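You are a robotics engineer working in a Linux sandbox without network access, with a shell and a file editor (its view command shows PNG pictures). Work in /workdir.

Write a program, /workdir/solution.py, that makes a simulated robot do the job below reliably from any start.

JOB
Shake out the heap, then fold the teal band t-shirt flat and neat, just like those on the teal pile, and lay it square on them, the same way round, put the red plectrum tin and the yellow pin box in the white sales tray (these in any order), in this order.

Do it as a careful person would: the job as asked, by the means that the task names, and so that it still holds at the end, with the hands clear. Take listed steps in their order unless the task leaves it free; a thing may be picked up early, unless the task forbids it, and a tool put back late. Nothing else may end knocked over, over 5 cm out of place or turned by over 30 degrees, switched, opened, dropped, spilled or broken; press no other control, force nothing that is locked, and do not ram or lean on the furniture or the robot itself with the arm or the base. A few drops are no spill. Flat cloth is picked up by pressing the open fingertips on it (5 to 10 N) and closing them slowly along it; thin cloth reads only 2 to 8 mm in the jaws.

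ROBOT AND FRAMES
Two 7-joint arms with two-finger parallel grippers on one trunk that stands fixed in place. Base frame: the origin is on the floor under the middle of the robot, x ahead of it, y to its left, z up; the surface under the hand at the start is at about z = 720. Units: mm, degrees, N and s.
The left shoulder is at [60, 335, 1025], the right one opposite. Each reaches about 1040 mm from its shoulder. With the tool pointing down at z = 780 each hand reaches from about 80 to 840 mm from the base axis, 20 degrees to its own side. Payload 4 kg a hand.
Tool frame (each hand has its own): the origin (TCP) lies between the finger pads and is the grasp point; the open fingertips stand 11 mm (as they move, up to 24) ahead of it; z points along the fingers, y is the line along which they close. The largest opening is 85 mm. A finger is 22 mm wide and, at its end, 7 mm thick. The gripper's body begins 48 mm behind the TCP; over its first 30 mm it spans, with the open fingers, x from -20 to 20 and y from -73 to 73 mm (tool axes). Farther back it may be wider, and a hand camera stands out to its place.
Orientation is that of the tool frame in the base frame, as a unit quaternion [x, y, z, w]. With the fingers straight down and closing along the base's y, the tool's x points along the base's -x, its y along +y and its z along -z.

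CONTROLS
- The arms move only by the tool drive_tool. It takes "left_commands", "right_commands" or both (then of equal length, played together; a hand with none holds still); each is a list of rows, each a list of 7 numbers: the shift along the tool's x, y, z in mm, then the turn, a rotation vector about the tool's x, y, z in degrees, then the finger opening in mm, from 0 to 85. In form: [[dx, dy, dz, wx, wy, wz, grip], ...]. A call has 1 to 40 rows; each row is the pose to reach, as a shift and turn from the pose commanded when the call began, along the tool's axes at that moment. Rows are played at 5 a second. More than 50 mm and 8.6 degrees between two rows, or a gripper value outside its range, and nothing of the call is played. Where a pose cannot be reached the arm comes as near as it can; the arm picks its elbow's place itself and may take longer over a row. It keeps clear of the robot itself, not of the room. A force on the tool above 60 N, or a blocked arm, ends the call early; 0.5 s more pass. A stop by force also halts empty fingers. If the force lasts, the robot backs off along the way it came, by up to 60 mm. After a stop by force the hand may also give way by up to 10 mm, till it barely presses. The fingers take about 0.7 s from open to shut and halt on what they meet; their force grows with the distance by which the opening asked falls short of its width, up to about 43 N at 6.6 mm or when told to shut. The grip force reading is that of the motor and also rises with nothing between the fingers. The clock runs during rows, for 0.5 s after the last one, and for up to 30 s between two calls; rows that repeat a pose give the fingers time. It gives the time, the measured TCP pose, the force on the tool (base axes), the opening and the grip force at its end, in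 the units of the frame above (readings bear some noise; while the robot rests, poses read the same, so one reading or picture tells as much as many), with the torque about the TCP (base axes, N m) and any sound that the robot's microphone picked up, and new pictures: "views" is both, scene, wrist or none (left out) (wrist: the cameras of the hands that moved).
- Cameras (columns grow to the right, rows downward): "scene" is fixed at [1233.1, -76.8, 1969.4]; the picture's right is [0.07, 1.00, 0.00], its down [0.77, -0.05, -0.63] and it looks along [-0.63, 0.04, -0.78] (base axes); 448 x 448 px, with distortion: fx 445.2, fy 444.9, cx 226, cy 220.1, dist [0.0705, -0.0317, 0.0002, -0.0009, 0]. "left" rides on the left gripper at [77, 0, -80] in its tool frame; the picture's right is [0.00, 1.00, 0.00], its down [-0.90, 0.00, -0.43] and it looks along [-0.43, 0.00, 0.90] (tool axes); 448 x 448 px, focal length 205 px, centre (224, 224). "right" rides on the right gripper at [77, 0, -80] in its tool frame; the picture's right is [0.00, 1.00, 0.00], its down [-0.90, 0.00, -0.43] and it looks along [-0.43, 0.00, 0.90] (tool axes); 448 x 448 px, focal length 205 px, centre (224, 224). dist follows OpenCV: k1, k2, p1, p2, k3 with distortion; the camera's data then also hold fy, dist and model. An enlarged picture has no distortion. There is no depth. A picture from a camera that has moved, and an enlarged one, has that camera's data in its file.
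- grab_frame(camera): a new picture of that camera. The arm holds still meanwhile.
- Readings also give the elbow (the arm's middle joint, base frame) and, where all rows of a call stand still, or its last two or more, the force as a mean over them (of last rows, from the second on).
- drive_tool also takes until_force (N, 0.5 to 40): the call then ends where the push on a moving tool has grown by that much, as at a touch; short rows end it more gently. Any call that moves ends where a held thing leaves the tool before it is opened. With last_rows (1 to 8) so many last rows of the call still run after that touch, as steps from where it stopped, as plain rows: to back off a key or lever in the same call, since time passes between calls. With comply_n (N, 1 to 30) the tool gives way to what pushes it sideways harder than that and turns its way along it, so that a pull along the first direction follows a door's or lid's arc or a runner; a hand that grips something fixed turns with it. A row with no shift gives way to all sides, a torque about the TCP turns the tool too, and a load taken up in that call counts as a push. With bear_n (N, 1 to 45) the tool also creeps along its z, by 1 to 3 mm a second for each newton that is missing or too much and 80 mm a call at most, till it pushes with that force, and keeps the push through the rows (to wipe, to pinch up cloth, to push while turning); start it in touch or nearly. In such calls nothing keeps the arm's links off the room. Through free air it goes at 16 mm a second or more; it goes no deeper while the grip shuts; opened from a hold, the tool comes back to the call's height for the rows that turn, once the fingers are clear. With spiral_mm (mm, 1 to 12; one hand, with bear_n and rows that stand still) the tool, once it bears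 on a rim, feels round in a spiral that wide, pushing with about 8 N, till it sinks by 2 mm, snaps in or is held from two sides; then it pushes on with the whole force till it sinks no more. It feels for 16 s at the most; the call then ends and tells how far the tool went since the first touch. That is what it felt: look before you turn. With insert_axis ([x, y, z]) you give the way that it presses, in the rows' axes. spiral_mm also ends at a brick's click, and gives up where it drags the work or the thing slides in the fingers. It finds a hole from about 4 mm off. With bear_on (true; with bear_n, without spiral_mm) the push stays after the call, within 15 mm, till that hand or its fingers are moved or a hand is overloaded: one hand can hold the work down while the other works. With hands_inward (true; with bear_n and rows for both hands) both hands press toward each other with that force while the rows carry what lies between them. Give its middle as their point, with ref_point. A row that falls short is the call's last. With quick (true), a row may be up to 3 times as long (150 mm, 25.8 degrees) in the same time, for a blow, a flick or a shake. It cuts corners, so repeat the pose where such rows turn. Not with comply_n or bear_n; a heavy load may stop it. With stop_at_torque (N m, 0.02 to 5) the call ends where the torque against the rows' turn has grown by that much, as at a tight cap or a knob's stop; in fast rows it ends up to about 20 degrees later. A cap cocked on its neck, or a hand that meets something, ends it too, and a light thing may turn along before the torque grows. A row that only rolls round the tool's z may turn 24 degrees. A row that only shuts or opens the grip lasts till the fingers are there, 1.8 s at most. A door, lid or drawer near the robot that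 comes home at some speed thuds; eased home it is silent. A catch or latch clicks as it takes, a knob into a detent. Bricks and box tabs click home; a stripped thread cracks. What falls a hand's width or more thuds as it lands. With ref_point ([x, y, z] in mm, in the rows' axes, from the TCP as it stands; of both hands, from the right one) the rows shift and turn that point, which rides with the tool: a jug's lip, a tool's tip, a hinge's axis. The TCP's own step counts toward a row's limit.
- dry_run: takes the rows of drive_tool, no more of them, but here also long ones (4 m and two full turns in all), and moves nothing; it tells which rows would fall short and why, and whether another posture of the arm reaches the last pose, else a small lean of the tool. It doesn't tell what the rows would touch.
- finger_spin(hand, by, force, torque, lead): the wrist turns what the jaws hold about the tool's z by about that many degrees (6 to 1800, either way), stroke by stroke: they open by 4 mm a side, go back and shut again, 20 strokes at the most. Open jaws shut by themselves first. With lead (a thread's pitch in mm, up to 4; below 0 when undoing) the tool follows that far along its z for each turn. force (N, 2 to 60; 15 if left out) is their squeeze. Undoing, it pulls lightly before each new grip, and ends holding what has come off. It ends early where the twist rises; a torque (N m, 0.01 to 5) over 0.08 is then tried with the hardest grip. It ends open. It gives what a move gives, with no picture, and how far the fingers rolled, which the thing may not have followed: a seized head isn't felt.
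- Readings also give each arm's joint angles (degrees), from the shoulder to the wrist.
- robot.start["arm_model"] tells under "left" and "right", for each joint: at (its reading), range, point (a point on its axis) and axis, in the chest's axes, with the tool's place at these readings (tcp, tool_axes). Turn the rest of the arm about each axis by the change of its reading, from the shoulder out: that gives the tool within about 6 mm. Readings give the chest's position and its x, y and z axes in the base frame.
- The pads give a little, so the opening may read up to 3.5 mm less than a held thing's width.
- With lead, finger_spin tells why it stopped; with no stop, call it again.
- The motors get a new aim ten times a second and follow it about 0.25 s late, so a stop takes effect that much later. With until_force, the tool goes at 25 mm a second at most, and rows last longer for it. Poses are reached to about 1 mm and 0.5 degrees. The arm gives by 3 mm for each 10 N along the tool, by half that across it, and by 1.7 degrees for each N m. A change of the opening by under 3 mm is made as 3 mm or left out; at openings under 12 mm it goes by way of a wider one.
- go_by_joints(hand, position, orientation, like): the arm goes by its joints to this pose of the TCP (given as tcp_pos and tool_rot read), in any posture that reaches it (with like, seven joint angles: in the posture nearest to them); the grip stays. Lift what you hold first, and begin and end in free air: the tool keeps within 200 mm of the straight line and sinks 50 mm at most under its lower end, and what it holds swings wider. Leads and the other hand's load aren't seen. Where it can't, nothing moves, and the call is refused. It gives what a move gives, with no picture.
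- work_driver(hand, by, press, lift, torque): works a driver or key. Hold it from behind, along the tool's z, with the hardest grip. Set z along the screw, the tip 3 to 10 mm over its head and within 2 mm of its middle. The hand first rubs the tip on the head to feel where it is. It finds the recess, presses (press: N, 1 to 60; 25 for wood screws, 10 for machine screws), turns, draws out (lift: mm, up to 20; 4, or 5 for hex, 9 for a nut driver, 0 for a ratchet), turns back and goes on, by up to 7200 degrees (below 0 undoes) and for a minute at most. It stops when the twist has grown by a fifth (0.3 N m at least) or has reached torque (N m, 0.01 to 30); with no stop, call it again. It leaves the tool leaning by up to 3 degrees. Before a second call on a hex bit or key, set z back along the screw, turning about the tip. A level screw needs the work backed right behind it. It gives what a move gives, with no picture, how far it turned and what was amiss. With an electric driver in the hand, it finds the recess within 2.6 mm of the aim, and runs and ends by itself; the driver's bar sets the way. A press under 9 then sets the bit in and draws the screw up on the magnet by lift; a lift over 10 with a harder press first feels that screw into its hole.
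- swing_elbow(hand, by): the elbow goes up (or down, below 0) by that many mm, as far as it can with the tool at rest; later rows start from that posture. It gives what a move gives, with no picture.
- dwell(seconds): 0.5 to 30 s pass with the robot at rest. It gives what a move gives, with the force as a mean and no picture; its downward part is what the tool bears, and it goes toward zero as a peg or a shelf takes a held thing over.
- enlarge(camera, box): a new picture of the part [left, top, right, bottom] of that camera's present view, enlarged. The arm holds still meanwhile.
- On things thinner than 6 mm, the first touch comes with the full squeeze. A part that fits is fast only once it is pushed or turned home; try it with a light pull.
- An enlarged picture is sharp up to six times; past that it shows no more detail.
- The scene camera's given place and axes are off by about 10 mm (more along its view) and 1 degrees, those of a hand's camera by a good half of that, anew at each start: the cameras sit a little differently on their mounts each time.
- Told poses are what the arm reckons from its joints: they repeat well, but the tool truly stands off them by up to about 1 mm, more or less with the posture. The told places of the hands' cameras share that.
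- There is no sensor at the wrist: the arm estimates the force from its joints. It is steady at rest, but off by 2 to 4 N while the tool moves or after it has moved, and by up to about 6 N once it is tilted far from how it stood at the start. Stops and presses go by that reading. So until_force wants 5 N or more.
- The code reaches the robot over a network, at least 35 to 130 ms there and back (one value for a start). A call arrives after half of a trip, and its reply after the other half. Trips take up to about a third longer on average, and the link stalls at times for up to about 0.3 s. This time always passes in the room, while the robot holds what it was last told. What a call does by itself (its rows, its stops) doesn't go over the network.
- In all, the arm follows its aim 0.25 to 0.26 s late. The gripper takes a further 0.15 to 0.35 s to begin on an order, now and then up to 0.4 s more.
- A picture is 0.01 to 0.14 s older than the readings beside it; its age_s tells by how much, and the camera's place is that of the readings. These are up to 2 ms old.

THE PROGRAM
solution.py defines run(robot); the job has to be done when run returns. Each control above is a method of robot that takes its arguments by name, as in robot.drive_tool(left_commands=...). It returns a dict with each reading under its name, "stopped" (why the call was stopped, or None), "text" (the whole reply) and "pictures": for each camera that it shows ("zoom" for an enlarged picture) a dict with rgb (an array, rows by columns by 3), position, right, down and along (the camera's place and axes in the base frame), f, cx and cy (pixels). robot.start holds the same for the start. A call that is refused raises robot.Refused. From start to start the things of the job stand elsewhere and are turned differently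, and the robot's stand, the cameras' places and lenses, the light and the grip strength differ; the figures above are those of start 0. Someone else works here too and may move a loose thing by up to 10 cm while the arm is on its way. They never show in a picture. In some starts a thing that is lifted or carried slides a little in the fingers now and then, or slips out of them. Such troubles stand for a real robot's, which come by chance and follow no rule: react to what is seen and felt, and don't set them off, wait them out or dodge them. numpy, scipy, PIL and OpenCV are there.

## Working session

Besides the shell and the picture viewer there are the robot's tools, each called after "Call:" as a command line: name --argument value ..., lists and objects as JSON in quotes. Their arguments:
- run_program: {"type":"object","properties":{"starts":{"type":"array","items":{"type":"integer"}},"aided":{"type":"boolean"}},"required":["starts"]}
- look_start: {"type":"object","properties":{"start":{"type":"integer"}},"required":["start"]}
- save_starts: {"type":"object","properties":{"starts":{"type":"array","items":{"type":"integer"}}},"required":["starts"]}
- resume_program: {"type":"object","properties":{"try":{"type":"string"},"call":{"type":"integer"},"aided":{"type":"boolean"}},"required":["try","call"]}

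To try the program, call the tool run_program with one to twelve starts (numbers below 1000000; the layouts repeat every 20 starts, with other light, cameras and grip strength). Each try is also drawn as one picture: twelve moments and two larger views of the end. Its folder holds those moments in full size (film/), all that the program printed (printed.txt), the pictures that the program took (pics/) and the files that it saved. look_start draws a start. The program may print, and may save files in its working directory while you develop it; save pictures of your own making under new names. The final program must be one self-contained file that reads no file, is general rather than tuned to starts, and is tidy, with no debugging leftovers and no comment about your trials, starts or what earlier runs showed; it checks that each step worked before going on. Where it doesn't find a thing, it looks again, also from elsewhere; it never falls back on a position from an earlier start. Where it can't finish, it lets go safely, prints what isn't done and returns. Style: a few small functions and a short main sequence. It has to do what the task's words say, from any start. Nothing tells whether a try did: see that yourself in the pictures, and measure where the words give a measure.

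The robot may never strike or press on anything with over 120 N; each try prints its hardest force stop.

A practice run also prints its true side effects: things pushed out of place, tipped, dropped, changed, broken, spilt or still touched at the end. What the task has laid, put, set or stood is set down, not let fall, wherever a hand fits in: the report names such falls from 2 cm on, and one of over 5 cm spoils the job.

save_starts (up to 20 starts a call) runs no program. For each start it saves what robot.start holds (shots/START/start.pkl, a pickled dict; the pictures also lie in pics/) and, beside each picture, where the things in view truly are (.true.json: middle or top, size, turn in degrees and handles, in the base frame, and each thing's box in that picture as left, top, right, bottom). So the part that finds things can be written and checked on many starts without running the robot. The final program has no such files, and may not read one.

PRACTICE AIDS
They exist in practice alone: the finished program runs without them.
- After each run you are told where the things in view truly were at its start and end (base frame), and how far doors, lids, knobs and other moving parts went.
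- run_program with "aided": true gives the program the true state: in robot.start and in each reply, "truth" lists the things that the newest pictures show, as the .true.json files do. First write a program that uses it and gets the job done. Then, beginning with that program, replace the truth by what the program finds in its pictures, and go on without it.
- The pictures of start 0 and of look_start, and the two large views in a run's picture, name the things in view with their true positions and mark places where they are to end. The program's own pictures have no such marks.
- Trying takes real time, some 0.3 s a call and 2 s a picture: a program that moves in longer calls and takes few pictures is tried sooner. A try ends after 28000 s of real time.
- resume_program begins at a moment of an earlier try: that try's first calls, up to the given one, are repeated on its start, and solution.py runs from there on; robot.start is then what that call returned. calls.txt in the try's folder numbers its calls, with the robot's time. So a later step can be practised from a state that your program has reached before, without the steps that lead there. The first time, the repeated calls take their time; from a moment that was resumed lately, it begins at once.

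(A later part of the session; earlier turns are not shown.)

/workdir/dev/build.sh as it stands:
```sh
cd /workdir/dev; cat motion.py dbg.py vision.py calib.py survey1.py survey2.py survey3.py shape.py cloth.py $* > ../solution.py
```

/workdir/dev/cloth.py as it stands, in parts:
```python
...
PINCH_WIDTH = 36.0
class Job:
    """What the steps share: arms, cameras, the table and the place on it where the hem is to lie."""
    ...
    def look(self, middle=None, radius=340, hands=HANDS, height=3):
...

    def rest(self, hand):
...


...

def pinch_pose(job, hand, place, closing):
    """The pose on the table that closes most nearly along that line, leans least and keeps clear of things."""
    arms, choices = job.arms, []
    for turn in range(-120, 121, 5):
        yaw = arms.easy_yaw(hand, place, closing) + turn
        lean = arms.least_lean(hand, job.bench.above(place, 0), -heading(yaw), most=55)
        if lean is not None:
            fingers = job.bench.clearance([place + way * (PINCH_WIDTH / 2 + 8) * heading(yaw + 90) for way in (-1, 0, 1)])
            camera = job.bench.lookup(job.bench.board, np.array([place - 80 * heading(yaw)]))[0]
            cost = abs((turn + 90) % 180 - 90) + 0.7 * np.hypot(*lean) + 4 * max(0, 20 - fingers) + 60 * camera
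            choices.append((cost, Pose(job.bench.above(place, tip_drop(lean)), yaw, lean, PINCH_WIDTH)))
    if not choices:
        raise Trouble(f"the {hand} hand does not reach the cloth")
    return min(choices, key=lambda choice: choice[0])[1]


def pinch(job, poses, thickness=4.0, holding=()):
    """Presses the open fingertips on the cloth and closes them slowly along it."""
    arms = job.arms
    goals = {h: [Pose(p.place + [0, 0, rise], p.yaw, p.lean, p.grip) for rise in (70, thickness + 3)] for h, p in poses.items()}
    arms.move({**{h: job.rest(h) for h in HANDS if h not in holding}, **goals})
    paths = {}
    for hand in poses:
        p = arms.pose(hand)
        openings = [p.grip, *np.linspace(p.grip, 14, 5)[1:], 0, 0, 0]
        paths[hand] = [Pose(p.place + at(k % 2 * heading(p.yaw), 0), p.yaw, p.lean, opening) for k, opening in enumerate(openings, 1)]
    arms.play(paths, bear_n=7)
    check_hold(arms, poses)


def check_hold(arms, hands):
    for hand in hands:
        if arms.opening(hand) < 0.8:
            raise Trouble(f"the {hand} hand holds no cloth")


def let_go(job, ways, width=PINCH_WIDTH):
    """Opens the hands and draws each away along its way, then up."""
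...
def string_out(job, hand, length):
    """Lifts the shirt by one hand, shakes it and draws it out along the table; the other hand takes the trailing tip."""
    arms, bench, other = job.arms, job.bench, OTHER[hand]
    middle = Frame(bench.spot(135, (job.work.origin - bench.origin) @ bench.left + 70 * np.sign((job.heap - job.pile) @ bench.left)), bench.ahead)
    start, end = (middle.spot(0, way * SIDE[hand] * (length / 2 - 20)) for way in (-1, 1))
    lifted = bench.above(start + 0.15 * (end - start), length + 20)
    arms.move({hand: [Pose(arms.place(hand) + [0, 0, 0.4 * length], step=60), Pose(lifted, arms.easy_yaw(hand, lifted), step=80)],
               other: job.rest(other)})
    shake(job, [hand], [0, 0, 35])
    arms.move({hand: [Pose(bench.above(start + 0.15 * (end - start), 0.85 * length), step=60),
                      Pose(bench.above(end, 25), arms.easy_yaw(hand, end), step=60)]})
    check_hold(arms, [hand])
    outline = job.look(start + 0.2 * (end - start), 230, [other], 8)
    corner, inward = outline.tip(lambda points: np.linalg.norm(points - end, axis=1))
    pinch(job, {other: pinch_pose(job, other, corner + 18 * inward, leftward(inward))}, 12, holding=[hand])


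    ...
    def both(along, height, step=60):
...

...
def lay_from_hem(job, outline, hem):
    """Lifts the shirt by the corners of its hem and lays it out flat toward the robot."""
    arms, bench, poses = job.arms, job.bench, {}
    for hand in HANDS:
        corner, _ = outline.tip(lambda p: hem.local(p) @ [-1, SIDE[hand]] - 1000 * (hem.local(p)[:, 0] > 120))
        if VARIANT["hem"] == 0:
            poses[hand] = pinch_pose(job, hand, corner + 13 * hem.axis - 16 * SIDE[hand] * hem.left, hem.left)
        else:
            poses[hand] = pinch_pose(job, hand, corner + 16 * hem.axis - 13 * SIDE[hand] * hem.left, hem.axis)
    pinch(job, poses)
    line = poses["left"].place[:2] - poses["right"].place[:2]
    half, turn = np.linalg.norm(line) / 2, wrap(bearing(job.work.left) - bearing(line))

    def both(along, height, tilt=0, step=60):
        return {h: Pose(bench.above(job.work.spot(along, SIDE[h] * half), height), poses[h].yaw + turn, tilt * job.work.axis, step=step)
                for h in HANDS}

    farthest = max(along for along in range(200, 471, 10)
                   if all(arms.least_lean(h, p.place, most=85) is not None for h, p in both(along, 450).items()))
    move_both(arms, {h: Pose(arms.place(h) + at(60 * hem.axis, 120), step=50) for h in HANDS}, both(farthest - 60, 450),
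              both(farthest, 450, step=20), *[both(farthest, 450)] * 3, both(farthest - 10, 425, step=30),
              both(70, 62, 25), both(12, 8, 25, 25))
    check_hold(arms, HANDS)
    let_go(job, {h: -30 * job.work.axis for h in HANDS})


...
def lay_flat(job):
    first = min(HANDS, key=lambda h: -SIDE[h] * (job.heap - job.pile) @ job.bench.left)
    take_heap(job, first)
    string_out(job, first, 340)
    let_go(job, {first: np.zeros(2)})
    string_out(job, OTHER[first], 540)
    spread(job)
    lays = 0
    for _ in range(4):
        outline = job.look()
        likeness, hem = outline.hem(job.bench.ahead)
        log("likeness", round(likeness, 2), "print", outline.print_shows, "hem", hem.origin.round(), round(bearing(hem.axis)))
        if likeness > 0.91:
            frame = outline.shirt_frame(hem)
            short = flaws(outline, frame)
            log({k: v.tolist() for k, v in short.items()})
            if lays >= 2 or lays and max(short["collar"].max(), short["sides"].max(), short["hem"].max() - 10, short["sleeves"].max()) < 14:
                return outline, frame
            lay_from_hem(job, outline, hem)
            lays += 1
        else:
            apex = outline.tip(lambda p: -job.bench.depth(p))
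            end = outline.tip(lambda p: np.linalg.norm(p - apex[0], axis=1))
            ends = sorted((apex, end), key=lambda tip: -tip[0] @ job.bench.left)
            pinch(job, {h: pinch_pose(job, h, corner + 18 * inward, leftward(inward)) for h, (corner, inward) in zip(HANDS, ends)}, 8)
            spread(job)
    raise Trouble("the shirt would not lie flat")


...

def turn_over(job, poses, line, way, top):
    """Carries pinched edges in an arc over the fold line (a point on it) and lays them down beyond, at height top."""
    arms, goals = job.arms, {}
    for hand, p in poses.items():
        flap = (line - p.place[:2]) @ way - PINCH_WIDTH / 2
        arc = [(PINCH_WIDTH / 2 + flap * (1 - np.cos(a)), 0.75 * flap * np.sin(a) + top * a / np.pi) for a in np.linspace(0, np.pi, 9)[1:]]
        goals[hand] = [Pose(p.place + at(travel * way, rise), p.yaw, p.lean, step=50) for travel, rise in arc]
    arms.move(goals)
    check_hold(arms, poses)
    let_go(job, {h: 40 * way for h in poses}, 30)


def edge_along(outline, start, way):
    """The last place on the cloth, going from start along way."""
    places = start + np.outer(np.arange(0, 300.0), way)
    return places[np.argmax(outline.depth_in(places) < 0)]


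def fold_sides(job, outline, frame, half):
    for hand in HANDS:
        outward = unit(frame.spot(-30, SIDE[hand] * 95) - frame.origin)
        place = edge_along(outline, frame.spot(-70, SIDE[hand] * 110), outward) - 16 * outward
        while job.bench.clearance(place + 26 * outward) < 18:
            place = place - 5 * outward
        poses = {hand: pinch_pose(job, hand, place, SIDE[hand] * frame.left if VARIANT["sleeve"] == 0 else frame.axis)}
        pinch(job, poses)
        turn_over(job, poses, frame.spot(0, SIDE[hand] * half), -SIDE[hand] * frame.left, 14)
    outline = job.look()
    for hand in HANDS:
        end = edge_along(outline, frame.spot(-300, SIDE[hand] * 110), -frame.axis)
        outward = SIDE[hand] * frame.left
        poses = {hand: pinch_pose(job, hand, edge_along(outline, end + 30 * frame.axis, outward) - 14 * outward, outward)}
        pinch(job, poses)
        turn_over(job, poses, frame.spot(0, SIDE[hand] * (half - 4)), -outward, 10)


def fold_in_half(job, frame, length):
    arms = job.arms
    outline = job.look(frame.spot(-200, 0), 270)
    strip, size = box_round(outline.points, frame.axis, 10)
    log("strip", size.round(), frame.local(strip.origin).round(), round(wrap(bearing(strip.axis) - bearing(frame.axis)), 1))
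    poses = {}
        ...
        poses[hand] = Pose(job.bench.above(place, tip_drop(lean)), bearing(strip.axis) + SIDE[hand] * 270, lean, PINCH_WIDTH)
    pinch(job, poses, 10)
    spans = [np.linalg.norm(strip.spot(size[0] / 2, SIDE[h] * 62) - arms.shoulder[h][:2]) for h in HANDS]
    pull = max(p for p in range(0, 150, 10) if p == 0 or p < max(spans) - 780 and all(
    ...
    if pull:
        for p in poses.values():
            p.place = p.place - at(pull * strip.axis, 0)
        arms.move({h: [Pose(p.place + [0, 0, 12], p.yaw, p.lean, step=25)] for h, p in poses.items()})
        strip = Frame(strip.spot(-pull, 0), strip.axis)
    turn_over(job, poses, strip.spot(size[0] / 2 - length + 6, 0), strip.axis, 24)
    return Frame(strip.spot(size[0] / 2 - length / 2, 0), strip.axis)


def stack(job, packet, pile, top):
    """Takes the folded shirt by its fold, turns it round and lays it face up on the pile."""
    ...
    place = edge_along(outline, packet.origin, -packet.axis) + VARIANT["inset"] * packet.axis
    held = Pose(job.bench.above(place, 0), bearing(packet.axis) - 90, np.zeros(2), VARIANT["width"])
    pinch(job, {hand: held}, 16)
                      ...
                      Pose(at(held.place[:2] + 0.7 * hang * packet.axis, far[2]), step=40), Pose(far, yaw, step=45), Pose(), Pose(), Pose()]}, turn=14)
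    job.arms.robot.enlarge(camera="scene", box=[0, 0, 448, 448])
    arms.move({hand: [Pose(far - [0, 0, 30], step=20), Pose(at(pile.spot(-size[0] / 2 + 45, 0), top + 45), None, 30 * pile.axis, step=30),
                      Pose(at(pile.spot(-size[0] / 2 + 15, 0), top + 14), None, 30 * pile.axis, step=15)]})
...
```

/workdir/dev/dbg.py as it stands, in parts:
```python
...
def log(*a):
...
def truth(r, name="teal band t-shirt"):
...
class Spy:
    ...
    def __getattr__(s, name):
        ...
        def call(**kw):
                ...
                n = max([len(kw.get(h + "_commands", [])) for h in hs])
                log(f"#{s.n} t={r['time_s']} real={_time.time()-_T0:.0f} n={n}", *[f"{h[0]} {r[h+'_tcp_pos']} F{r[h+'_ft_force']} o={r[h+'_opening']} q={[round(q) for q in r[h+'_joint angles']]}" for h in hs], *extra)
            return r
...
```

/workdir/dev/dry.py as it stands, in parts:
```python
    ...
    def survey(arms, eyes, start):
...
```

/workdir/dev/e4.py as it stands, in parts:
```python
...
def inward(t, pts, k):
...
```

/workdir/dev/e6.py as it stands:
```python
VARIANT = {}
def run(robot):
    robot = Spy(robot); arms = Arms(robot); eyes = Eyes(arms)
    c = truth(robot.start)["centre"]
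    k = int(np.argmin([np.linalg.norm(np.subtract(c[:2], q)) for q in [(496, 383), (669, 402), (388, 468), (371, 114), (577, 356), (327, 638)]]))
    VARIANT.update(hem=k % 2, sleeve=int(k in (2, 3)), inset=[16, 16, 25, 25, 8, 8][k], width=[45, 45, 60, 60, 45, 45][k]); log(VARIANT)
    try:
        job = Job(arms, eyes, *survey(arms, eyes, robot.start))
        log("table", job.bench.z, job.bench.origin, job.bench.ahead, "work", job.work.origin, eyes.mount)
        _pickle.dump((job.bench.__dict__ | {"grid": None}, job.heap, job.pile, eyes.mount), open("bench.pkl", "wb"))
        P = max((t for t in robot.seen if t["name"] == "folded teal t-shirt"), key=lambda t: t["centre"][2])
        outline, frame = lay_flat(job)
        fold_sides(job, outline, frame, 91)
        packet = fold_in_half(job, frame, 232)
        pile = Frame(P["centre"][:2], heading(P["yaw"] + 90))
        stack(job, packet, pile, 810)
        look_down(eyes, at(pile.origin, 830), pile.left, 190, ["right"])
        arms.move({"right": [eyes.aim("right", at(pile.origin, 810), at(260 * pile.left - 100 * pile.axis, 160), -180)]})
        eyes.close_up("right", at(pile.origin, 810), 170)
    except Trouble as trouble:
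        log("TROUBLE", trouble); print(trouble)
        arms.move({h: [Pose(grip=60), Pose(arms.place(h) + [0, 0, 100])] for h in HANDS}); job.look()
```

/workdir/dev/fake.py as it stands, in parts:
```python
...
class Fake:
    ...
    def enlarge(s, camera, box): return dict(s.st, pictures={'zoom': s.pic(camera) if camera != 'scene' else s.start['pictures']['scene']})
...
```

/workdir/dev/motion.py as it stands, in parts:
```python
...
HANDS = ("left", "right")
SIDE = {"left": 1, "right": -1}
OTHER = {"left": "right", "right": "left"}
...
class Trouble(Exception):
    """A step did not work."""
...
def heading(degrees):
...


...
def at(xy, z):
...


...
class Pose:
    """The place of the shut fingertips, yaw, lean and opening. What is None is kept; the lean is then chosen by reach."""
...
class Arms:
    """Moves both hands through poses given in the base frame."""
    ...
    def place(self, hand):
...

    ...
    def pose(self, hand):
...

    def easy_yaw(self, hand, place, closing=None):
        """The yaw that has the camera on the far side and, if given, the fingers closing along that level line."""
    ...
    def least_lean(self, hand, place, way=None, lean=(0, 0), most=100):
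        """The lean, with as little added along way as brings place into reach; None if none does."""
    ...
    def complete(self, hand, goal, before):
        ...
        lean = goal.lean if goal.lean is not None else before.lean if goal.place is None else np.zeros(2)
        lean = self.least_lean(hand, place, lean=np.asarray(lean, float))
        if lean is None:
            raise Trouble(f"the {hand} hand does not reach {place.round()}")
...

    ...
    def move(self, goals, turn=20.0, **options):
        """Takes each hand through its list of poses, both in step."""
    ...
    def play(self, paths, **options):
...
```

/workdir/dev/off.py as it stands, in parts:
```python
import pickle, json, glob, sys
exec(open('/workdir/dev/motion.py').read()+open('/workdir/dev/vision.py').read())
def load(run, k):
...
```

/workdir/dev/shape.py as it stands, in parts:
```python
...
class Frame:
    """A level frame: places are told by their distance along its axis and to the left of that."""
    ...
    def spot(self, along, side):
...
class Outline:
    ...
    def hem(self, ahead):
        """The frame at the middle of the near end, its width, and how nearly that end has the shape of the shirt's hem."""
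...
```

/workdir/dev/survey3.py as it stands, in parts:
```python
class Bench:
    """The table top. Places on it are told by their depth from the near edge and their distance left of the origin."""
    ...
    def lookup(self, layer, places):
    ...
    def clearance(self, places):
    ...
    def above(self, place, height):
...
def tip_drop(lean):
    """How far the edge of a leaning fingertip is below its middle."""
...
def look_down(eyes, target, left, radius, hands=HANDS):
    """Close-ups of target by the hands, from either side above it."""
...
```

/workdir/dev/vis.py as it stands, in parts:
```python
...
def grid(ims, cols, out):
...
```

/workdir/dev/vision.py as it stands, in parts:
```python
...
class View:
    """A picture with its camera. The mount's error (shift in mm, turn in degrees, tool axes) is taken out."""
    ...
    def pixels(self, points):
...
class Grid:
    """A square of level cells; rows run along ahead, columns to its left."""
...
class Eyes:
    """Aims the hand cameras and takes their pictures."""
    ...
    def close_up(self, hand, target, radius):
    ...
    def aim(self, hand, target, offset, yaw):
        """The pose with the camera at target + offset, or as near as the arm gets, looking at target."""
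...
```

View /workdir/v/b.png

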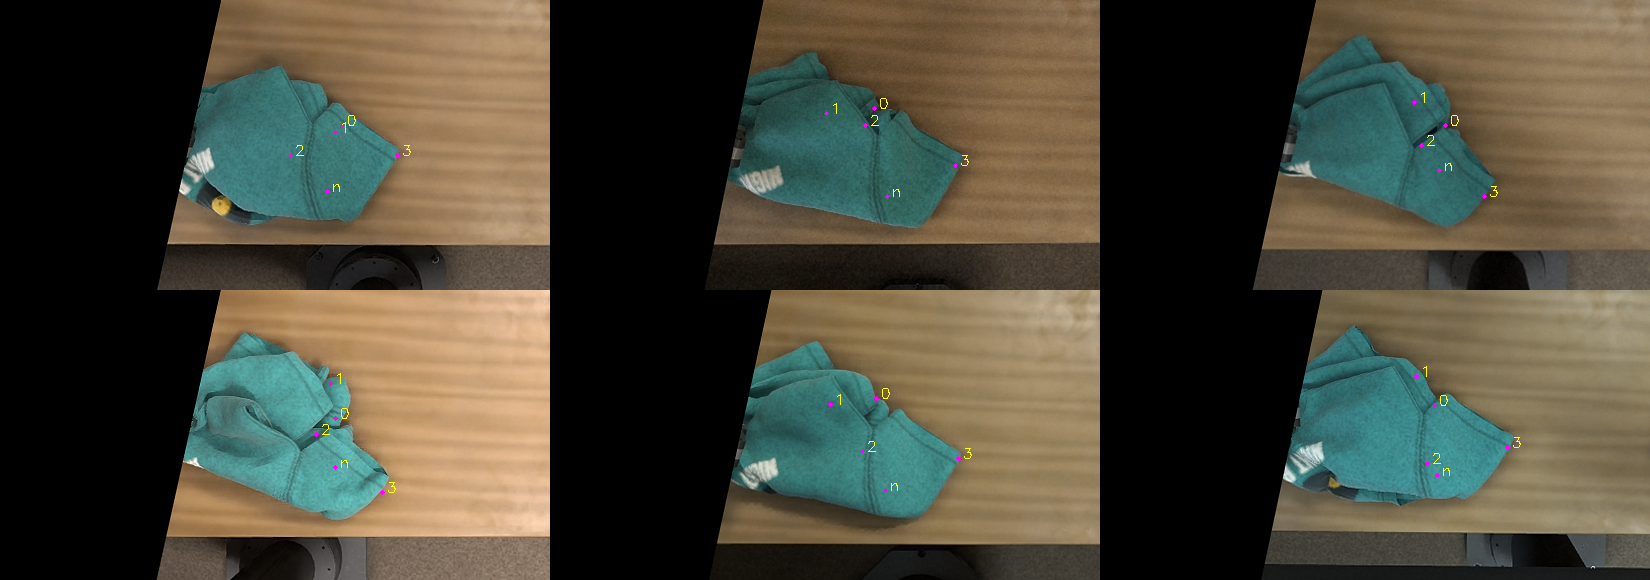

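```bash
cd /workdir; python3 - <<'E'
s=open('dev/cloth.py').read()
a=s.index("def pinch_pose"); b=s.index("def check_hold")
s=s[:a]+'''def pinch_pose(job, hand, place, closing, width=PINCH_WIDTH):
    """The pose on the table that closes most nearly along that line, leans least and keeps clear of things."""
    arms, choices = job.arms, []
    for turn in range(-120, 121, 5):
        yaw = arms.easy_yaw(hand, place, closing) + turn
        lean = arms.least_lean(hand, job.bench.above(place, 0), -heading(yaw), most=55)
        if lean is not None:
            fingers = job.bench.clearance([place + way * (width / 2 + 8) * heading(yaw + 90) for way in (-1, 0, 1)])
            camera = job.bench.lookup(job.bench.board, np.array([place - 80 * heading(yaw)]))[0]
            cost = abs((turn + 90) % 180 - 90) + 0.7 * np.hypot(*lean) + 4 * max(0, 20 - fingers) + 60 * camera + 0.01 * abs(turn)
            choices.append((cost, Pose(job.bench.above(place, tip_drop(lean)), yaw, lean, width)))
    if not choices:
        raise Trouble(f"the {hand} hand does not reach the cloth")
    return min(choices, key=lambda choice: choice[0])[1]


def pinch(job, poses, thickness=4.0, holding=(), inward=None):
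    """Presses the open fingertips on the cloth and closes them slowly along it; the finger toward inward stays put."""
    arms = job.arms
    goals = {h: [Pose(p.place + [0, 0, rise], p.yaw, p.lean, p.grip) for rise in (70, thickness + 2)] for h, p in poses.items()}
    arms.move({**{h: job.rest(h) for h in HANDS if h not in holding}, **goals})
    arms.play({h: [arms.pose(h)] * 2 for h in poses}, bear_n=7)
    paths = {}
    for hand, p in poses.items():
        start, closing = arms.place(hand), heading(p.yaw + 90)
        shift = closing * (0 if inward is None else closing @ inward[hand]) / 2
        openings = [*np.linspace(p.grip, 13, 6)[1:], 0, 0, 0, 0]
        gone = [0, *(p.grip - np.array(openings[:5])), p.grip - 8, p.grip - 4, p.grip - 4]
        paths[hand] = [Pose(start + at(k % 2 * heading(p.yaw) + gone[k] * shift, 0), p.yaw, p.lean, opening) for k, opening in enumerate(openings)]
    arms.play(paths, bear_n=7)
    check_hold(arms, poses)


'''+s[b:]
s=s.replace("both(70, 62, 25), both(12, 8, 25, 25))","both(95, 62, 25), both(37, 8, 25, 25))")
s=s.replace(''' or lays and max(short["collar"].max(), short["sides"].max(), short["hem"].max() - 10, short["sleeves"].max()) < 14''',''' or lays and max(short["collar"].max(), short["sides"].max(), short["hem"].max() - 10) < 14''')
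s=s.replace('''        if VARIANT["hem"] == 0:
            poses[hand] = pinch_pose(job, hand, corner + 13 * hem.axis - 16 * SIDE[hand] * hem.left, hem.left)
        else:
            poses[hand] = pinch_pose(job, hand, corner + 16 * hem.axis - 13 * SIDE[hand] * hem.left, hem.axis)
''','''        poses[hand] = pinch_pose(job, hand, corner + 13 * hem.axis - 16 * SIDE[hand] * hem.left, hem.left)
''')
a=s.index("def turn_over"); b=s.index("def edge_along")
s=s[:a]+'''def turn_over(job, hands, line, way, tops, tilt, sweep):
    """Carries pinched edges in an arc over the fold line (a point on it) and lays them down beyond, at heights tops."""
    arms, goals = job.arms, {}
    for hand in hands:
        p = arms.pose(hand)
        flap = (line - p.place[:2]) @ way
        goals[hand] = [Pose(p.place + at((flap - 4) * (1 - np.cos(a)) * way, 0.7 * flap * np.sin(a) + tops[hand] * np.sin(a / 2)),
                            p.yaw, p.lean - tilt * a / np.pi * way, step=40) for a in np.linspace(0, np.pi, 9)[1:]]
    arms.move(goals)
    check_hold(arms, hands)
    snap(job)
    ends = {h: arms.pose(h) for h in hands}
    arms.move({h: [Pose(grip=24), Pose(), Pose(), Pose(p.place + at(sweep * way, 5), None, p.lean, step=12),
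                   Pose(p.place + at((sweep + 30) * way, 70), None, p.lean, step=40)] for h, p in ends.items()})


'''+s[b:]
a=s.index("def fold_sides"); b=s.index("def fold_in_half")
s=s[:a]+'''def fold_side(job, outline, frame, half, hand):
    """Folds over the side next to hand: that hand takes the sleeve, the other one the corner of the hem."""
    outward, width, across = SIDE[hand] * frame.left, VARIANT["width"], VARIANT["across"]
    inset = width / 2 - 4 if across else 12
    sleeve = edge_along(outline, frame.spot(-95, SIDE[hand] * 110), outward) - inset * outward
    while job.bench.clearance(sleeve + 26 * outward) < 18:
        sleeve = sleeve - 5 * outward
    end = edge_along(outline, frame.spot(-300, SIDE[hand] * 110), -frame.axis)
    corner = edge_along(outline, end + 24 * frame.axis, outward) - inset * outward
    places = {hand: sleeve, OTHER[hand]: corner}
    poses = {h: pinch_pose(job, h, p, outward if across else frame.axis, width) for h, p in places.items()}
    pinch(job, poses, inward={hand: -outward - (not across) * frame.axis, OTHER[hand]: -outward + (not across) * frame.axis})
    snap(job)
    turn_over(job, HANDS, frame.spot(0, SIDE[hand] * half), -outward, {hand: 14 if hand == "left" else 24, OTHER[hand]: 10}, VARIANT["tilt"], VARIANT["sweep"])


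def fold_sides(job, outline, frame, half):
    for hand in HANDS:
        fold_side(job, outline, frame, half, hand)
        if hand == "left":
            outline = job.look()


'''+s[b:]
s=s.replace("    pinch(job, poses, 10)\n","    pinch(job, poses, 10, inward={h: strip.axis for h in HANDS})\n    snap(job)\n")
s=s.replace('''        for p in poses.values():
            p.place = p.place - at(pull * strip.axis, 0)
        arms.move({h: [Pose(p.place + [0, 0, 12], p.yaw, p.lean, step=25)] for h, p in poses.items()})
''','''        arms.move({h: [Pose(arms.place(h) - at(pull * strip.axis, -6), p.yaw, p.lean, step=25)] for h, p in poses.items()})
''')
s=s.replace("turn_over(job, poses, strip.spot(size[0] / 2 - length + 6, 0), strip.axis, 24)","turn_over(job, HANDS, strip.spot(size[0] / 2 - length, 0), strip.axis, {h: 28 for h in HANDS}, 0, VARIANT['sweep'])")
s=s.replace('np.zeros(2), VARIANT["width"])','np.zeros(2), VARIANT["wide"])')
s=s.replace('''    job.arms.robot.enlarge(camera="scene", box=[0, 0, 448, 448])\n''','''    snap(job, far - [0, 0, 130], 220)\n''')
s=s.replace('''    check_hold(arms, [hand])
    let_go(job, {hand: -35 * pile.axis})''','''    check_hold(arms, [hand])
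    snap(job, at(pile.origin, 830), 200)
    let_go(job, {hand: -35 * pile.axis})''')
open('dev/cloth.py','w').write(s)
d=open('dev/dbg.py').read()
d+='''
SCENE = {}
def snap(job, target=None, radius=290):
    target = job.bench.above(job.work.spot(215, 0), 20) if target is None else target
    v = SCENE["view"]; c = v.pixels(target); r = int(radius * v.focal / np.linalg.norm(target - v.origin))
    x, y = np.clip(c - r, 0, 448 - 2 * r).astype(int).tolist()
    job.arms.robot.enlarge(camera="scene", box=[x, y, x + 2 * r, y + 2 * r])
def dump(job):
    _pickle.dump((job.bench, job.heap, job.pile, job.eyes.mount, SCENE["view"].picture | {"rgb": None}) if 0 else
                 (job.bench.__dict__ | {"grid": None, "gaps": None}, job.heap, job.pile, job.eyes.mount, SCENE["view"].picture | {"rgb": None}), open("bench.pkl", "wb"))
def restore(arms, eyes, text):
    import zlib, base64
    d, heap, pile, eyes.mount, scene = _pickle.loads(zlib.decompress(base64.b64decode(text)))
    b = Bench.__new__(Bench); b.__dict__.update(d); b.grid = Grid(b.origin + 400 * b.ahead, 700, b.ahead, 4)
    b.gaps = ndimage.distance_transform_edt(~(b.things | b.board)) * b.grid.cell
    SCENE["view"] = View(scene)
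    return Job(arms, eyes, b, heap, pile)
'''
d=d.replace('''(job.bench, job.heap, job.pile, job.eyes.mount, SCENE["view"].picture | {"rgb": None}) if 0 else
                 ''','')
d=d.replace('log(f"#{s.n} t={r[\'time_s\']} real={_time.time()-_T0:.0f} n={n}"','log(f"#{s.n} t={r[\'time_s\']} real={_time.time()-_T0:.0f} n={n}"')
open('dev/dbg.py','w').write(d)
open('dev/e6.py','w').write('''VARIANT = {}
VARIANTS = [dict(across=1, width=36, tilt=0, sweep=30, inset=16, wide=45), dict(across=1, width=26, tilt=0, sweep=20, inset=16, wide=45),
            dict(across=1, width=36, tilt=40, sweep=10, inset=25, wide=60), dict(across=0, width=36, tilt=0, sweep=0, inset=25, wide=60),
            dict(across=0, width=36, tilt=40, sweep=10, inset=16, wide=45), dict(across=1, width=26, tilt=35, sweep=20, inset=25, wide=60)]
def run(robot):
    robot = Spy(robot); arms = Arms(robot); eyes = Eyes(arms); SCENE["view"] = View(robot.start["pictures"]["scene"])
    c = truth(robot.start)["centre"]
    k = int(np.argmin([np.linalg.norm(np.subtract(c[:2], q)) for q in [(496, 383), (669, 402), (388, 468), (371, 114), (577, 356), (327, 638)]]))
    VARIANT.update(VARIANTS[k]); log(VARIANT)
    try:
        job = Job(arms, eyes, *survey(arms, eyes, robot.start)); dump(job)
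        log("table", job.bench.z, job.bench.origin, job.bench.ahead, "work", job.work.origin)
        P = max((t for t in robot.seen if t["name"] == "folded teal t-shirt"), key=lambda t: t["centre"][2])
        outline, frame = lay_flat(job)
        fold_sides(job, outline, frame, 91)
        packet = fold_in_half(job, frame, 232)
        pile = Frame(P["centre"][:2], heading(P["yaw"] + 90))
        stack(job, packet, pile, 810)
        look_down(eyes, at(pile.origin, 830), pile.left, 190, ["right"])
        arms.move({"right": [eyes.aim("right", at(pile.origin, 810), at(260 * pile.left - 100 * pile.axis, 160), -180)]})
        eyes.close_up("right", at(pile.origin, 810), 170)
    except Trouble as trouble:
        log("TROUBLE", trouble); print(trouble)
        arms.move({h: [Pose(grip=60), Pose(arms.place(h) + [0, 0, 100])] for h in HANDS}); job.look()
''')
E
sh dev/build.sh e6.py; python3 dev/dry.py 0 5 7 9 2 18 13 19
```

```text
0 done t 127 work [441. -82.] depth 65.0
5 Traceback (most recent call last):
  File "/workdir/solution.py", line 158, in play
    reply = self.robot.drive_tool(views="none", **rows, **options)
  File "/workdir/solution.py", line 180, in call
    r = f(**kw); s.n += 1; s.last.update(r)
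  File "/workdir/dev/fake.py", line 21, in drive_tool
    assert np.linalg.norm(p - pp) <= 50 * k and np.degrees((rp.inv() * r).magnitude()) <= 8.6 * k, (h, np.linalg.norm(p - pp), np.degrees((rp.inv() * r).magnitude()))
           ^^^^^^^^^^^^^^^^^^^^^^^^^^^^^^^^^^^^^^^^^^^^^^^^^^^^^^^^^^^^^^^^^^^^^^^^^^^^^^^^^^^^^^
AssertionError: ('right', np.float64(6.265257226562459), np.float64(14.999999999999945))

7 done t 125 work [318.  30.] depth 35.0
9 done t 127 work [ 341. -305.] depth 65.0
2 done t 128 work [497. -67.] depth 35.0
18 done t 128 work [361. 126.] depth 140.0
13 Traceback (most recent call last):
  File "/workdir/solution.py", line 158, in play
    reply = self.robot.drive_tool(views="none", **rows, **options)
  File "/workdir/solution.py", line 180, in call
    r = f(**kw); s.n += 1; s.last.update(r)
  File "/workdir/dev/fake.py", line 21, in drive_tool
    assert np.linalg.norm(p - pp) <= 50 * k and np.degrees((rp.inv() * r).magnitude()) <= 8.6 * k, (h, np.linalg.norm(p - pp), np.degrees((rp.inv() * r).magnitude()))
           ^^^^^^^^^^^^^^^^^^^^^^^^^^^^^^^^^^^^^^^^^^^^^^^^^^^^^^^^^^^^^^^^^^^^^^^^^^^^^^^^^^^^^^
AssertionError: ('right', np.float64(9.158831778074163), np.float64(21.999999999999975))

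the right hand does not reach [885. -81. 795.]
19 done t 88 work [ 561. -114.] depth 35.0
```

```bash
cd /workdir; python3 - <<'E'
s=open('dev/cloth.py').read()
s=s.replace('''    for hand, p in poses.items():
        start, closing = arms.place(hand), heading(p.yaw + 90)
''','''    for hand in poses:
        p = arms.pose(hand)
        start, closing = p.place, heading(p.yaw + 90)
''')
open('dev/cloth.py','w').write(s)
s=open('dev/motion.py').read()
s=s.replace('''        lean = self.least_lean(hand, place, lean=np.asarray(lean, float))
        if lean is None:''','''        leans = (self.least_lean(hand, place, lean=share * np.asarray(lean, float), most=most) for share, most in ((1, 45), (0.5, 45), (0, 100)))
        lean = next((found for found in leans if found is not None), None)
        if lean is None:''')
open('dev/motion.py','w').write(s)
E
sh dev/build.sh e6.py; python3 dev/dry.py 0 5 7 9 2 18 13 19
```

```text
0 done t 127 work [441. -82.] depth 65.0
5 done t 129 work [600. -76.] depth 35.0
7 done t 125 work [318.  30.] depth 35.0
9 done t 127 work [ 341. -305.] depth 65.0
2 done t 128 work [497. -67.] depth 35.0
18 done t 128 work [361. 126.] depth 140.0
13 done t 125 work [621. -38.] depth 50.0
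19 done t 128 work [ 561. -114.] depth 35.0
```

Call:
run_program --starts '[0,5,7,9,2,18]' --aided true

```text
start 0: the program ran to its end; ended at 126 s after 73 calls; force stops 0; side effects: none; picture: runs/008_start0/film.png
truly, at the start (base frame, mm): teal band t-shirt middle [496.0, 383.0, 751.0], its own corners (two of the hem, then the upper outer ends) [[521.0, 320.0, 722.0], [497.0, 374.0, 721.0], [577.0, 446.0, 721.0], [444.0, 307.0, 721.0]], the middle of its top edge [472.0, 482.0, 722.0], 20% lying open; red plectrum tin middle [440.0, -403.0, 758.0], turned -90.0 degrees; tray top [446.0, -507.0, 752.0], turned -90.0 degrees; yellow pin box middle [443.0, -335.0, 759.0], turned -90.0 degrees; folded teal t-shirt middle [610.0, -447.0, 800.0], turned -90.0 degrees; folded teal t-shirt middle [617.0, -441.0, 779.0], turned -89.0 degrees; folded teal t-shirt middle [610.0, -450.0, 758.0], turned -92.0 degrees; black merch board middle [564.0, -446.0, 734.0], turned -90.0 degrees; white sales tray middle [446.0, -507.0, 756.0], turned -90.0 degrees; blue lead plug middle [670.0, 247.0, 727.0], turned -178.0 degrees; blue lead plug middle [740.0, 247.0, 727.0], turned -1.0 degrees; blue jack lead middle [706.0, 400.0, 724.0]; red lead plug middle [820.0, 247.0, 727.0], turned -1.0 degrees
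truly, at the end (base frame, mm): teal band t-shirt middle [661.0, -44.0, 728.0], its own corners (two of the hem, then the upper outer ends) [[442.0, -97.0, 742.0], [433.0, -16.0, 736.0], [776.0, -3.0, 741.0], [749.0, -75.0, 741.0]], the middle of its top edge [859.0, -43.0, 722.0], 51% lying open; red plectrum tin middle [440.0, -403.0, 758.0], turned -90.0 degrees; tray top [446.0, -507.0, 752.0], turned -90.0 degrees; yellow pin box middle [443.0, -335.0, 759.0], turned -90.0 degrees; folded teal t-shirt middle [610.0, -447.0, 800.0], turned -90.0 degrees; folded teal t-shirt middle [617.0, -441.0, 779.0], turned -89.0 degrees
the left hand fell short of [ 602.   86. 1057.]

start 5: the program ran to its end; ended at 148 s after 70 calls; force stops 0; side effects: none; picture: runs/008_start5/film.png
truly, at the start (base frame, mm): teal band t-shirt middle [669.0, 402.0, 751.0], its own corners (two of the hem, then the upper outer ends) [[669.0, 334.0, 722.0], [667.0, 393.0, 721.0], [768.0, 433.0, 721.0], [593.0, 350.0, 721.0]], the middle of its top edge [681.0, 502.0, 722.0], 21% lying open; red plectrum tin middle [672.0, -451.0, 758.0], turned -93.0 degrees; tray top [674.0, -555.0, 752.0], turned -93.0 degrees; yellow pin box middle [678.0, -383.0, 759.0], turned -93.0 degrees; white sales tray middle [674.0, -555.0, 756.0], turned -93.0 degrees
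truly, at the end (base frame, mm): teal band t-shirt middle [840.0, -67.0, 726.0], its own corners (two of the hem, then the upper outer ends) [[626.0, -225.0, 722.0], [614.0, -15.0, 734.0], [946.0, 62.0, 740.0], [938.0, -221.0, 721.0]], the middle of its top edge [1035.0, -36.0, 722.0], 78% lying open; red plectrum tin middle [672.0, -451.0, 758.0], turned -93.0 degrees; tray top [674.0, -555.0, 752.0], turned -93.0 degrees; yellow pin box middle [678.0, -383.0, 759.0], turned -93.0 degrees; blue lead plug middle [870.0, 247.0, 727.0], turned -178.0 degrees
truly, parts that move: tester test button slides from 0 (shut) to 3 (open) mm: -0 at the start, -0 to -0 on the way, -0 at the end
the left hand fell short of [950. -27. 742.]

start 7: the program ran to its end; ended at 199 s after 103 calls; force stops 0; side effects: none; picture: runs/008_start7/film.png
truly, at the start (base frame, mm): teal band t-shirt middle [388.0, 468.0, 751.0], its own corners (two of the hem, then the upper outer ends) [[390.0, 400.0, 722.0], [386.0, 459.0, 721.0], [486.0, 501.0, 721.0], [313.0, 414.0, 721.0]], the middle of its top edge [398.0, 568.0, 722.0], 21% lying open; red plectrum tin middle [387.0, -318.0, 758.0], turned -101.0 degrees; tray top [375.0, -422.0, 752.0], turned -101.0 degrees; yellow pin box middle [402.0, -252.0, 759.0], turned -101.0 degrees; folded teal t-shirt middle [546.0, -391.0, 800.0], turned -100.0 degrees; folded teal t-shirt middle [552.0, -395.0, 779.0], turned -99.0 degrees; folded teal t-shirt middle [545.0, -399.0, 758.0], turned -102.0 degrees; black merch board middle [502.0, -382.0, 734.0], turned -101.0 degrees; blue lead plug middle [570.0, 347.0, 727.0], turned -178.0 degrees; white sales tray middle [375.0, -422.0, 756.0], turned -101.0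 degrees; blue lead plug middle [640.0, 347.0, 727.0], turned -1.0 degrees; red lead plug middle [720.0, 347.0, 727.0], turned -1.0 degrees; red lead plug middle [780.0, 347.0, 727.0], turned -178.0 degrees; blue jack lead middle [606.0, 500.0, 724.0]
truly, at the end (base frame, mm): teal band t-shirt middle [536.0, -387.0, 830.0], its own corners (two of the hem, then the upper outer ends) [[610.0, -323.0, 812.0], [601.0, -449.0, 819.0], [553.0, -440.0, 820.0], [599.0, -348.0, 836.0]], the middle of its top edge [628.0, -393.0, 819.0], 25% lying open; red plectrum tin middle [387.0, -318.0, 758.0], turned -101.0 degrees; tray top [375.0, -422.0, 752.0], turned -101.0 degrees; yellow pin box middle [402.0, -252.0, 759.0], turned -101.0 degrees; folded teal t-shirt middle [546.0, -391.0, 800.0], turned -100.0 degrees; folded teal t-shirt middle [552.0, -395.0, 779.0], turned -99.0 degrees; black merch board middle [502.0, -382.0, 734.0], turned -101.0 degrees; folded teal t-shirt middle [545.0, -399.0, 758.0], turned -102.0 degrees; white sales tray middle [375.0, -422.0, 756.0], turned -101.0 degrees; blue lead plug middle [570.0, 347.0, 727.0], turned -178.0 degrees; blue jack lead middle [606.0, 500.0, 724.0]

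start 9: the program ran to its end; ended at 215 s after 104 calls; force stops 0; side effects: none; picture: runs/008_start9/film.png
truly, at the start (base frame, mm): teal band t-shirt middle [371.0, 114.0, 751.0], its own corners (two of the hem, then the upper outer ends) [[374.0, 46.0, 722.0], [369.0, 105.0, 721.0], [469.0, 148.0, 721.0], [297.0, 59.0, 721.0]], the middle of its top edge [380.0, 214.0, 722.0], 20% lying open; red plectrum tin middle [378.0, -721.0, 758.0], turned -74.0 degrees; tray top [414.0, -818.0, 752.0], turned -74.0 degrees; yellow pin box middle [361.0, -654.0, 759.0], turned -74.0 degrees; folded teal t-shirt middle [553.0, -714.0, 800.0], turned -73.0 degrees; folded teal t-shirt middle [558.0, -706.0, 779.0], turned -72.0 degrees; blue lead plug middle [570.0, -53.0, 727.0], turned -178.0 degrees; folded teal t-shirt middle [554.0, -712.0, 758.0], turned -75.0 degrees; black merch board middle [509.0, -726.0, 734.0], turned -74.0 degrees; blue lead plug middle [640.0, -53.0, 727.0], turned -1.0 degrees; white sales tray middle [414.0, -818.0, 756.0], turned -74.0 degrees; blue jack lead middle [606.0, 100.0, 724.0]; red lead plug middle [720.0, -53.0, 727.0], turned -1.0 degrees
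truly, at the end (base frame, mm): teal band t-shirt middle [615.0, -700.0, 792.0], its own corners (two of the hem, then the upper outer ends) [[423.0, -702.0, 815.0], [446.0, -799.0, 803.0], [673.0, -703.0, 745.0], [639.0, -586.0, 747.0]], the middle of its top edge [781.0, -695.0, 722.0], 37% lying open; red plectrum tin middle [378.0, -721.0, 758.0], turned -74.0 degrees; tray top [414.0, -818.0, 752.0], turned -74.0 degrees; yellow pin box middle [361.0, -654.0, 759.0], turned -74.0 degrees; folded teal t-shirt middle [552.0, -714.0, 800.0], turned -73.0 degrees; folded teal t-shirt middle [558.0, -706.0, 779.0], turned -72.0 degrees; folded teal t-shirt middle [554.0, -712.0, 758.0], turned -75.0 degrees; black merch board middle [509.0, -726.0, 734.0], turned -74.0 degrees; white sales tray middle [414.0, -818.0, 756.0], turned -74.0 degrees

start 2: the program ran to its end; ended at 183 s after 94 calls; force stops 0; side effects: none; picture: runs/008_start2/film.png
truly, at the start (base frame, mm): teal band t-shirt middle [577.0, 356.0, 751.0], its own corners (two of the hem, then the upper outer ends) [[584.0, 289.0, 722.0], [576.0, 347.0, 721.0], [673.0, 397.0, 721.0], [506.0, 297.0, 721.0]], the middle of its top edge [579.0, 457.0, 722.0], 21% lying open; red plectrum tin middle [591.0, -409.0, 758.0], turned -100.0 degrees; tray top [580.0, -512.0, 752.0], turned -100.0 degrees; yellow pin box middle [605.0, -342.0, 759.0], turned -100.0 degrees; white sales tray middle [580.0, -512.0, 756.0], turned -100.0 degrees; blue lead plug middle [770.0, 247.0, 727.0], turned -178.0 degrees; folded teal t-shirt middle [751.0, -479.0, 800.0], turned -99.0 degrees; black merch board middle [707.0, -471.0, 734.0], turned -100.0 degrees
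truly, at the end (base frame, mm): teal band t-shirt middle [778.0, -476.0, 828.0], its own corners (two of the hem, then the upper outer ends) [[822.0, -446.0, 835.0], [776.0, -512.0, 818.0], [889.0, -536.0, 796.0], [875.0, -423.0, 755.0]], the middle of its top edge [855.0, -515.0, 812.0], 27% lying open; red plectrum tin middle [591.0, -409.0, 758.0], turned -100.0 degrees; tray top [580.0, -512.0, 752.0], turned -100.0 degrees; yellow pin box middle [605.0, -342.0, 759.0], turned -100.0 degrees; folded teal t-shirt middle [751.0, -479.0, 800.0], turned -99.0 degrees; folded teal t-shirt middle [757.0, -482.0, 779.0], turned -98.0 degrees; black merch board middle [707.0, -471.0, 734.0], turned -100.0 degrees; folded teal t-shirt middle [750.0, -487.0, 758.0], turned -101.0 degrees; white sales tray middle [580.0, -512.0, 756.0], turned -100.0 degrees

start 18: the program ran to its end; ended at 199 s after 104 calls; force stops 0; side effects: none; picture: runs/008_start18/film.png
truly, at the start (base frame, mm): teal band t-shirt middle [327.0, 638.0, 751.0], its own corners (two of the hem, then the upper outer ends) [[326.0, 571.0, 722.0], [325.0, 629.0, 721.0], [427.0, 667.0, 721.0], [250.0, 588.0, 721.0]], the middle of its top edge [342.0, 738.0, 722.0], 20% lying open; red plectrum tin middle [308.0, -187.0, 758.0], turned -96.0 degrees; tray top [304.0, -292.0, 752.0], turned -96.0 degrees; yellow pin box middle [318.0, -120.0, 759.0], turned -96.0 degrees; folded teal t-shirt middle [473.0, -248.0, 800.0], turned -96.0 degrees; folded teal t-shirt middle [478.0, -248.0, 779.0], turned -95.0 degrees; folded teal t-shirt middle [472.0, -256.0, 758.0], turned -98.0 degrees; black merch board middle [428.0, -243.0, 734.0], turned -96.0 degrees; blue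 lead plug middle [520.0, 497.0, 727.0], turned -178.0 degrees; white sales tray middle [304.0, -292.0, 756.0], turned -96.0 degrees; blue lead plug middle [590.0, 497.0, 727.0], turned -1.0 degrees; blue jack lead middle [556.0, 650.0, 724.0]; red lead plug middle [670.0, 497.0, 727.0], turned -1.0 degrees
truly, at the end (base frame, mm): teal band t-shirt middle [501.0, -250.0, 824.0], its own corners (two of the hem, then the upper outer ends) [[552.0, -202.0, 815.0], [514.0, -325.0, 813.0], [624.0, -290.0, 797.0], [604.0, -171.0, 755.0]], the middle of its top edge [545.0, -262.0, 812.0], 31% lying open; red plectrum tin middle [308.0, -187.0, 758.0], turned -96.0 degrees; tray top [304.0, -292.0, 752.0], turned -96.0 degrees; yellow pin box middle [318.0, -120.0, 759.0], turned -96.0 degrees; folded teal t-shirt middle [473.0, -248.0, 800.0], turned -96.0 degrees; folded teal t-shirt middle [478.0, -248.0, 779.0], turned -95.0 degrees; black merch board middle [428.0, -243.0, 734.0], turned -96.0 degrees; folded teal t-shirt middle [472.0, -256.0, 758.0], turned -98.0 degrees; white sales tray middle [304.0, -292.0, 756.0], turned -96.0 degrees; blue lead plug middle [520.0, 497.0, 727.0], turned -178.0 degrees; blue lead plug middle [590.0, 497.0, 727.0], turned -1.0 degrees
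```

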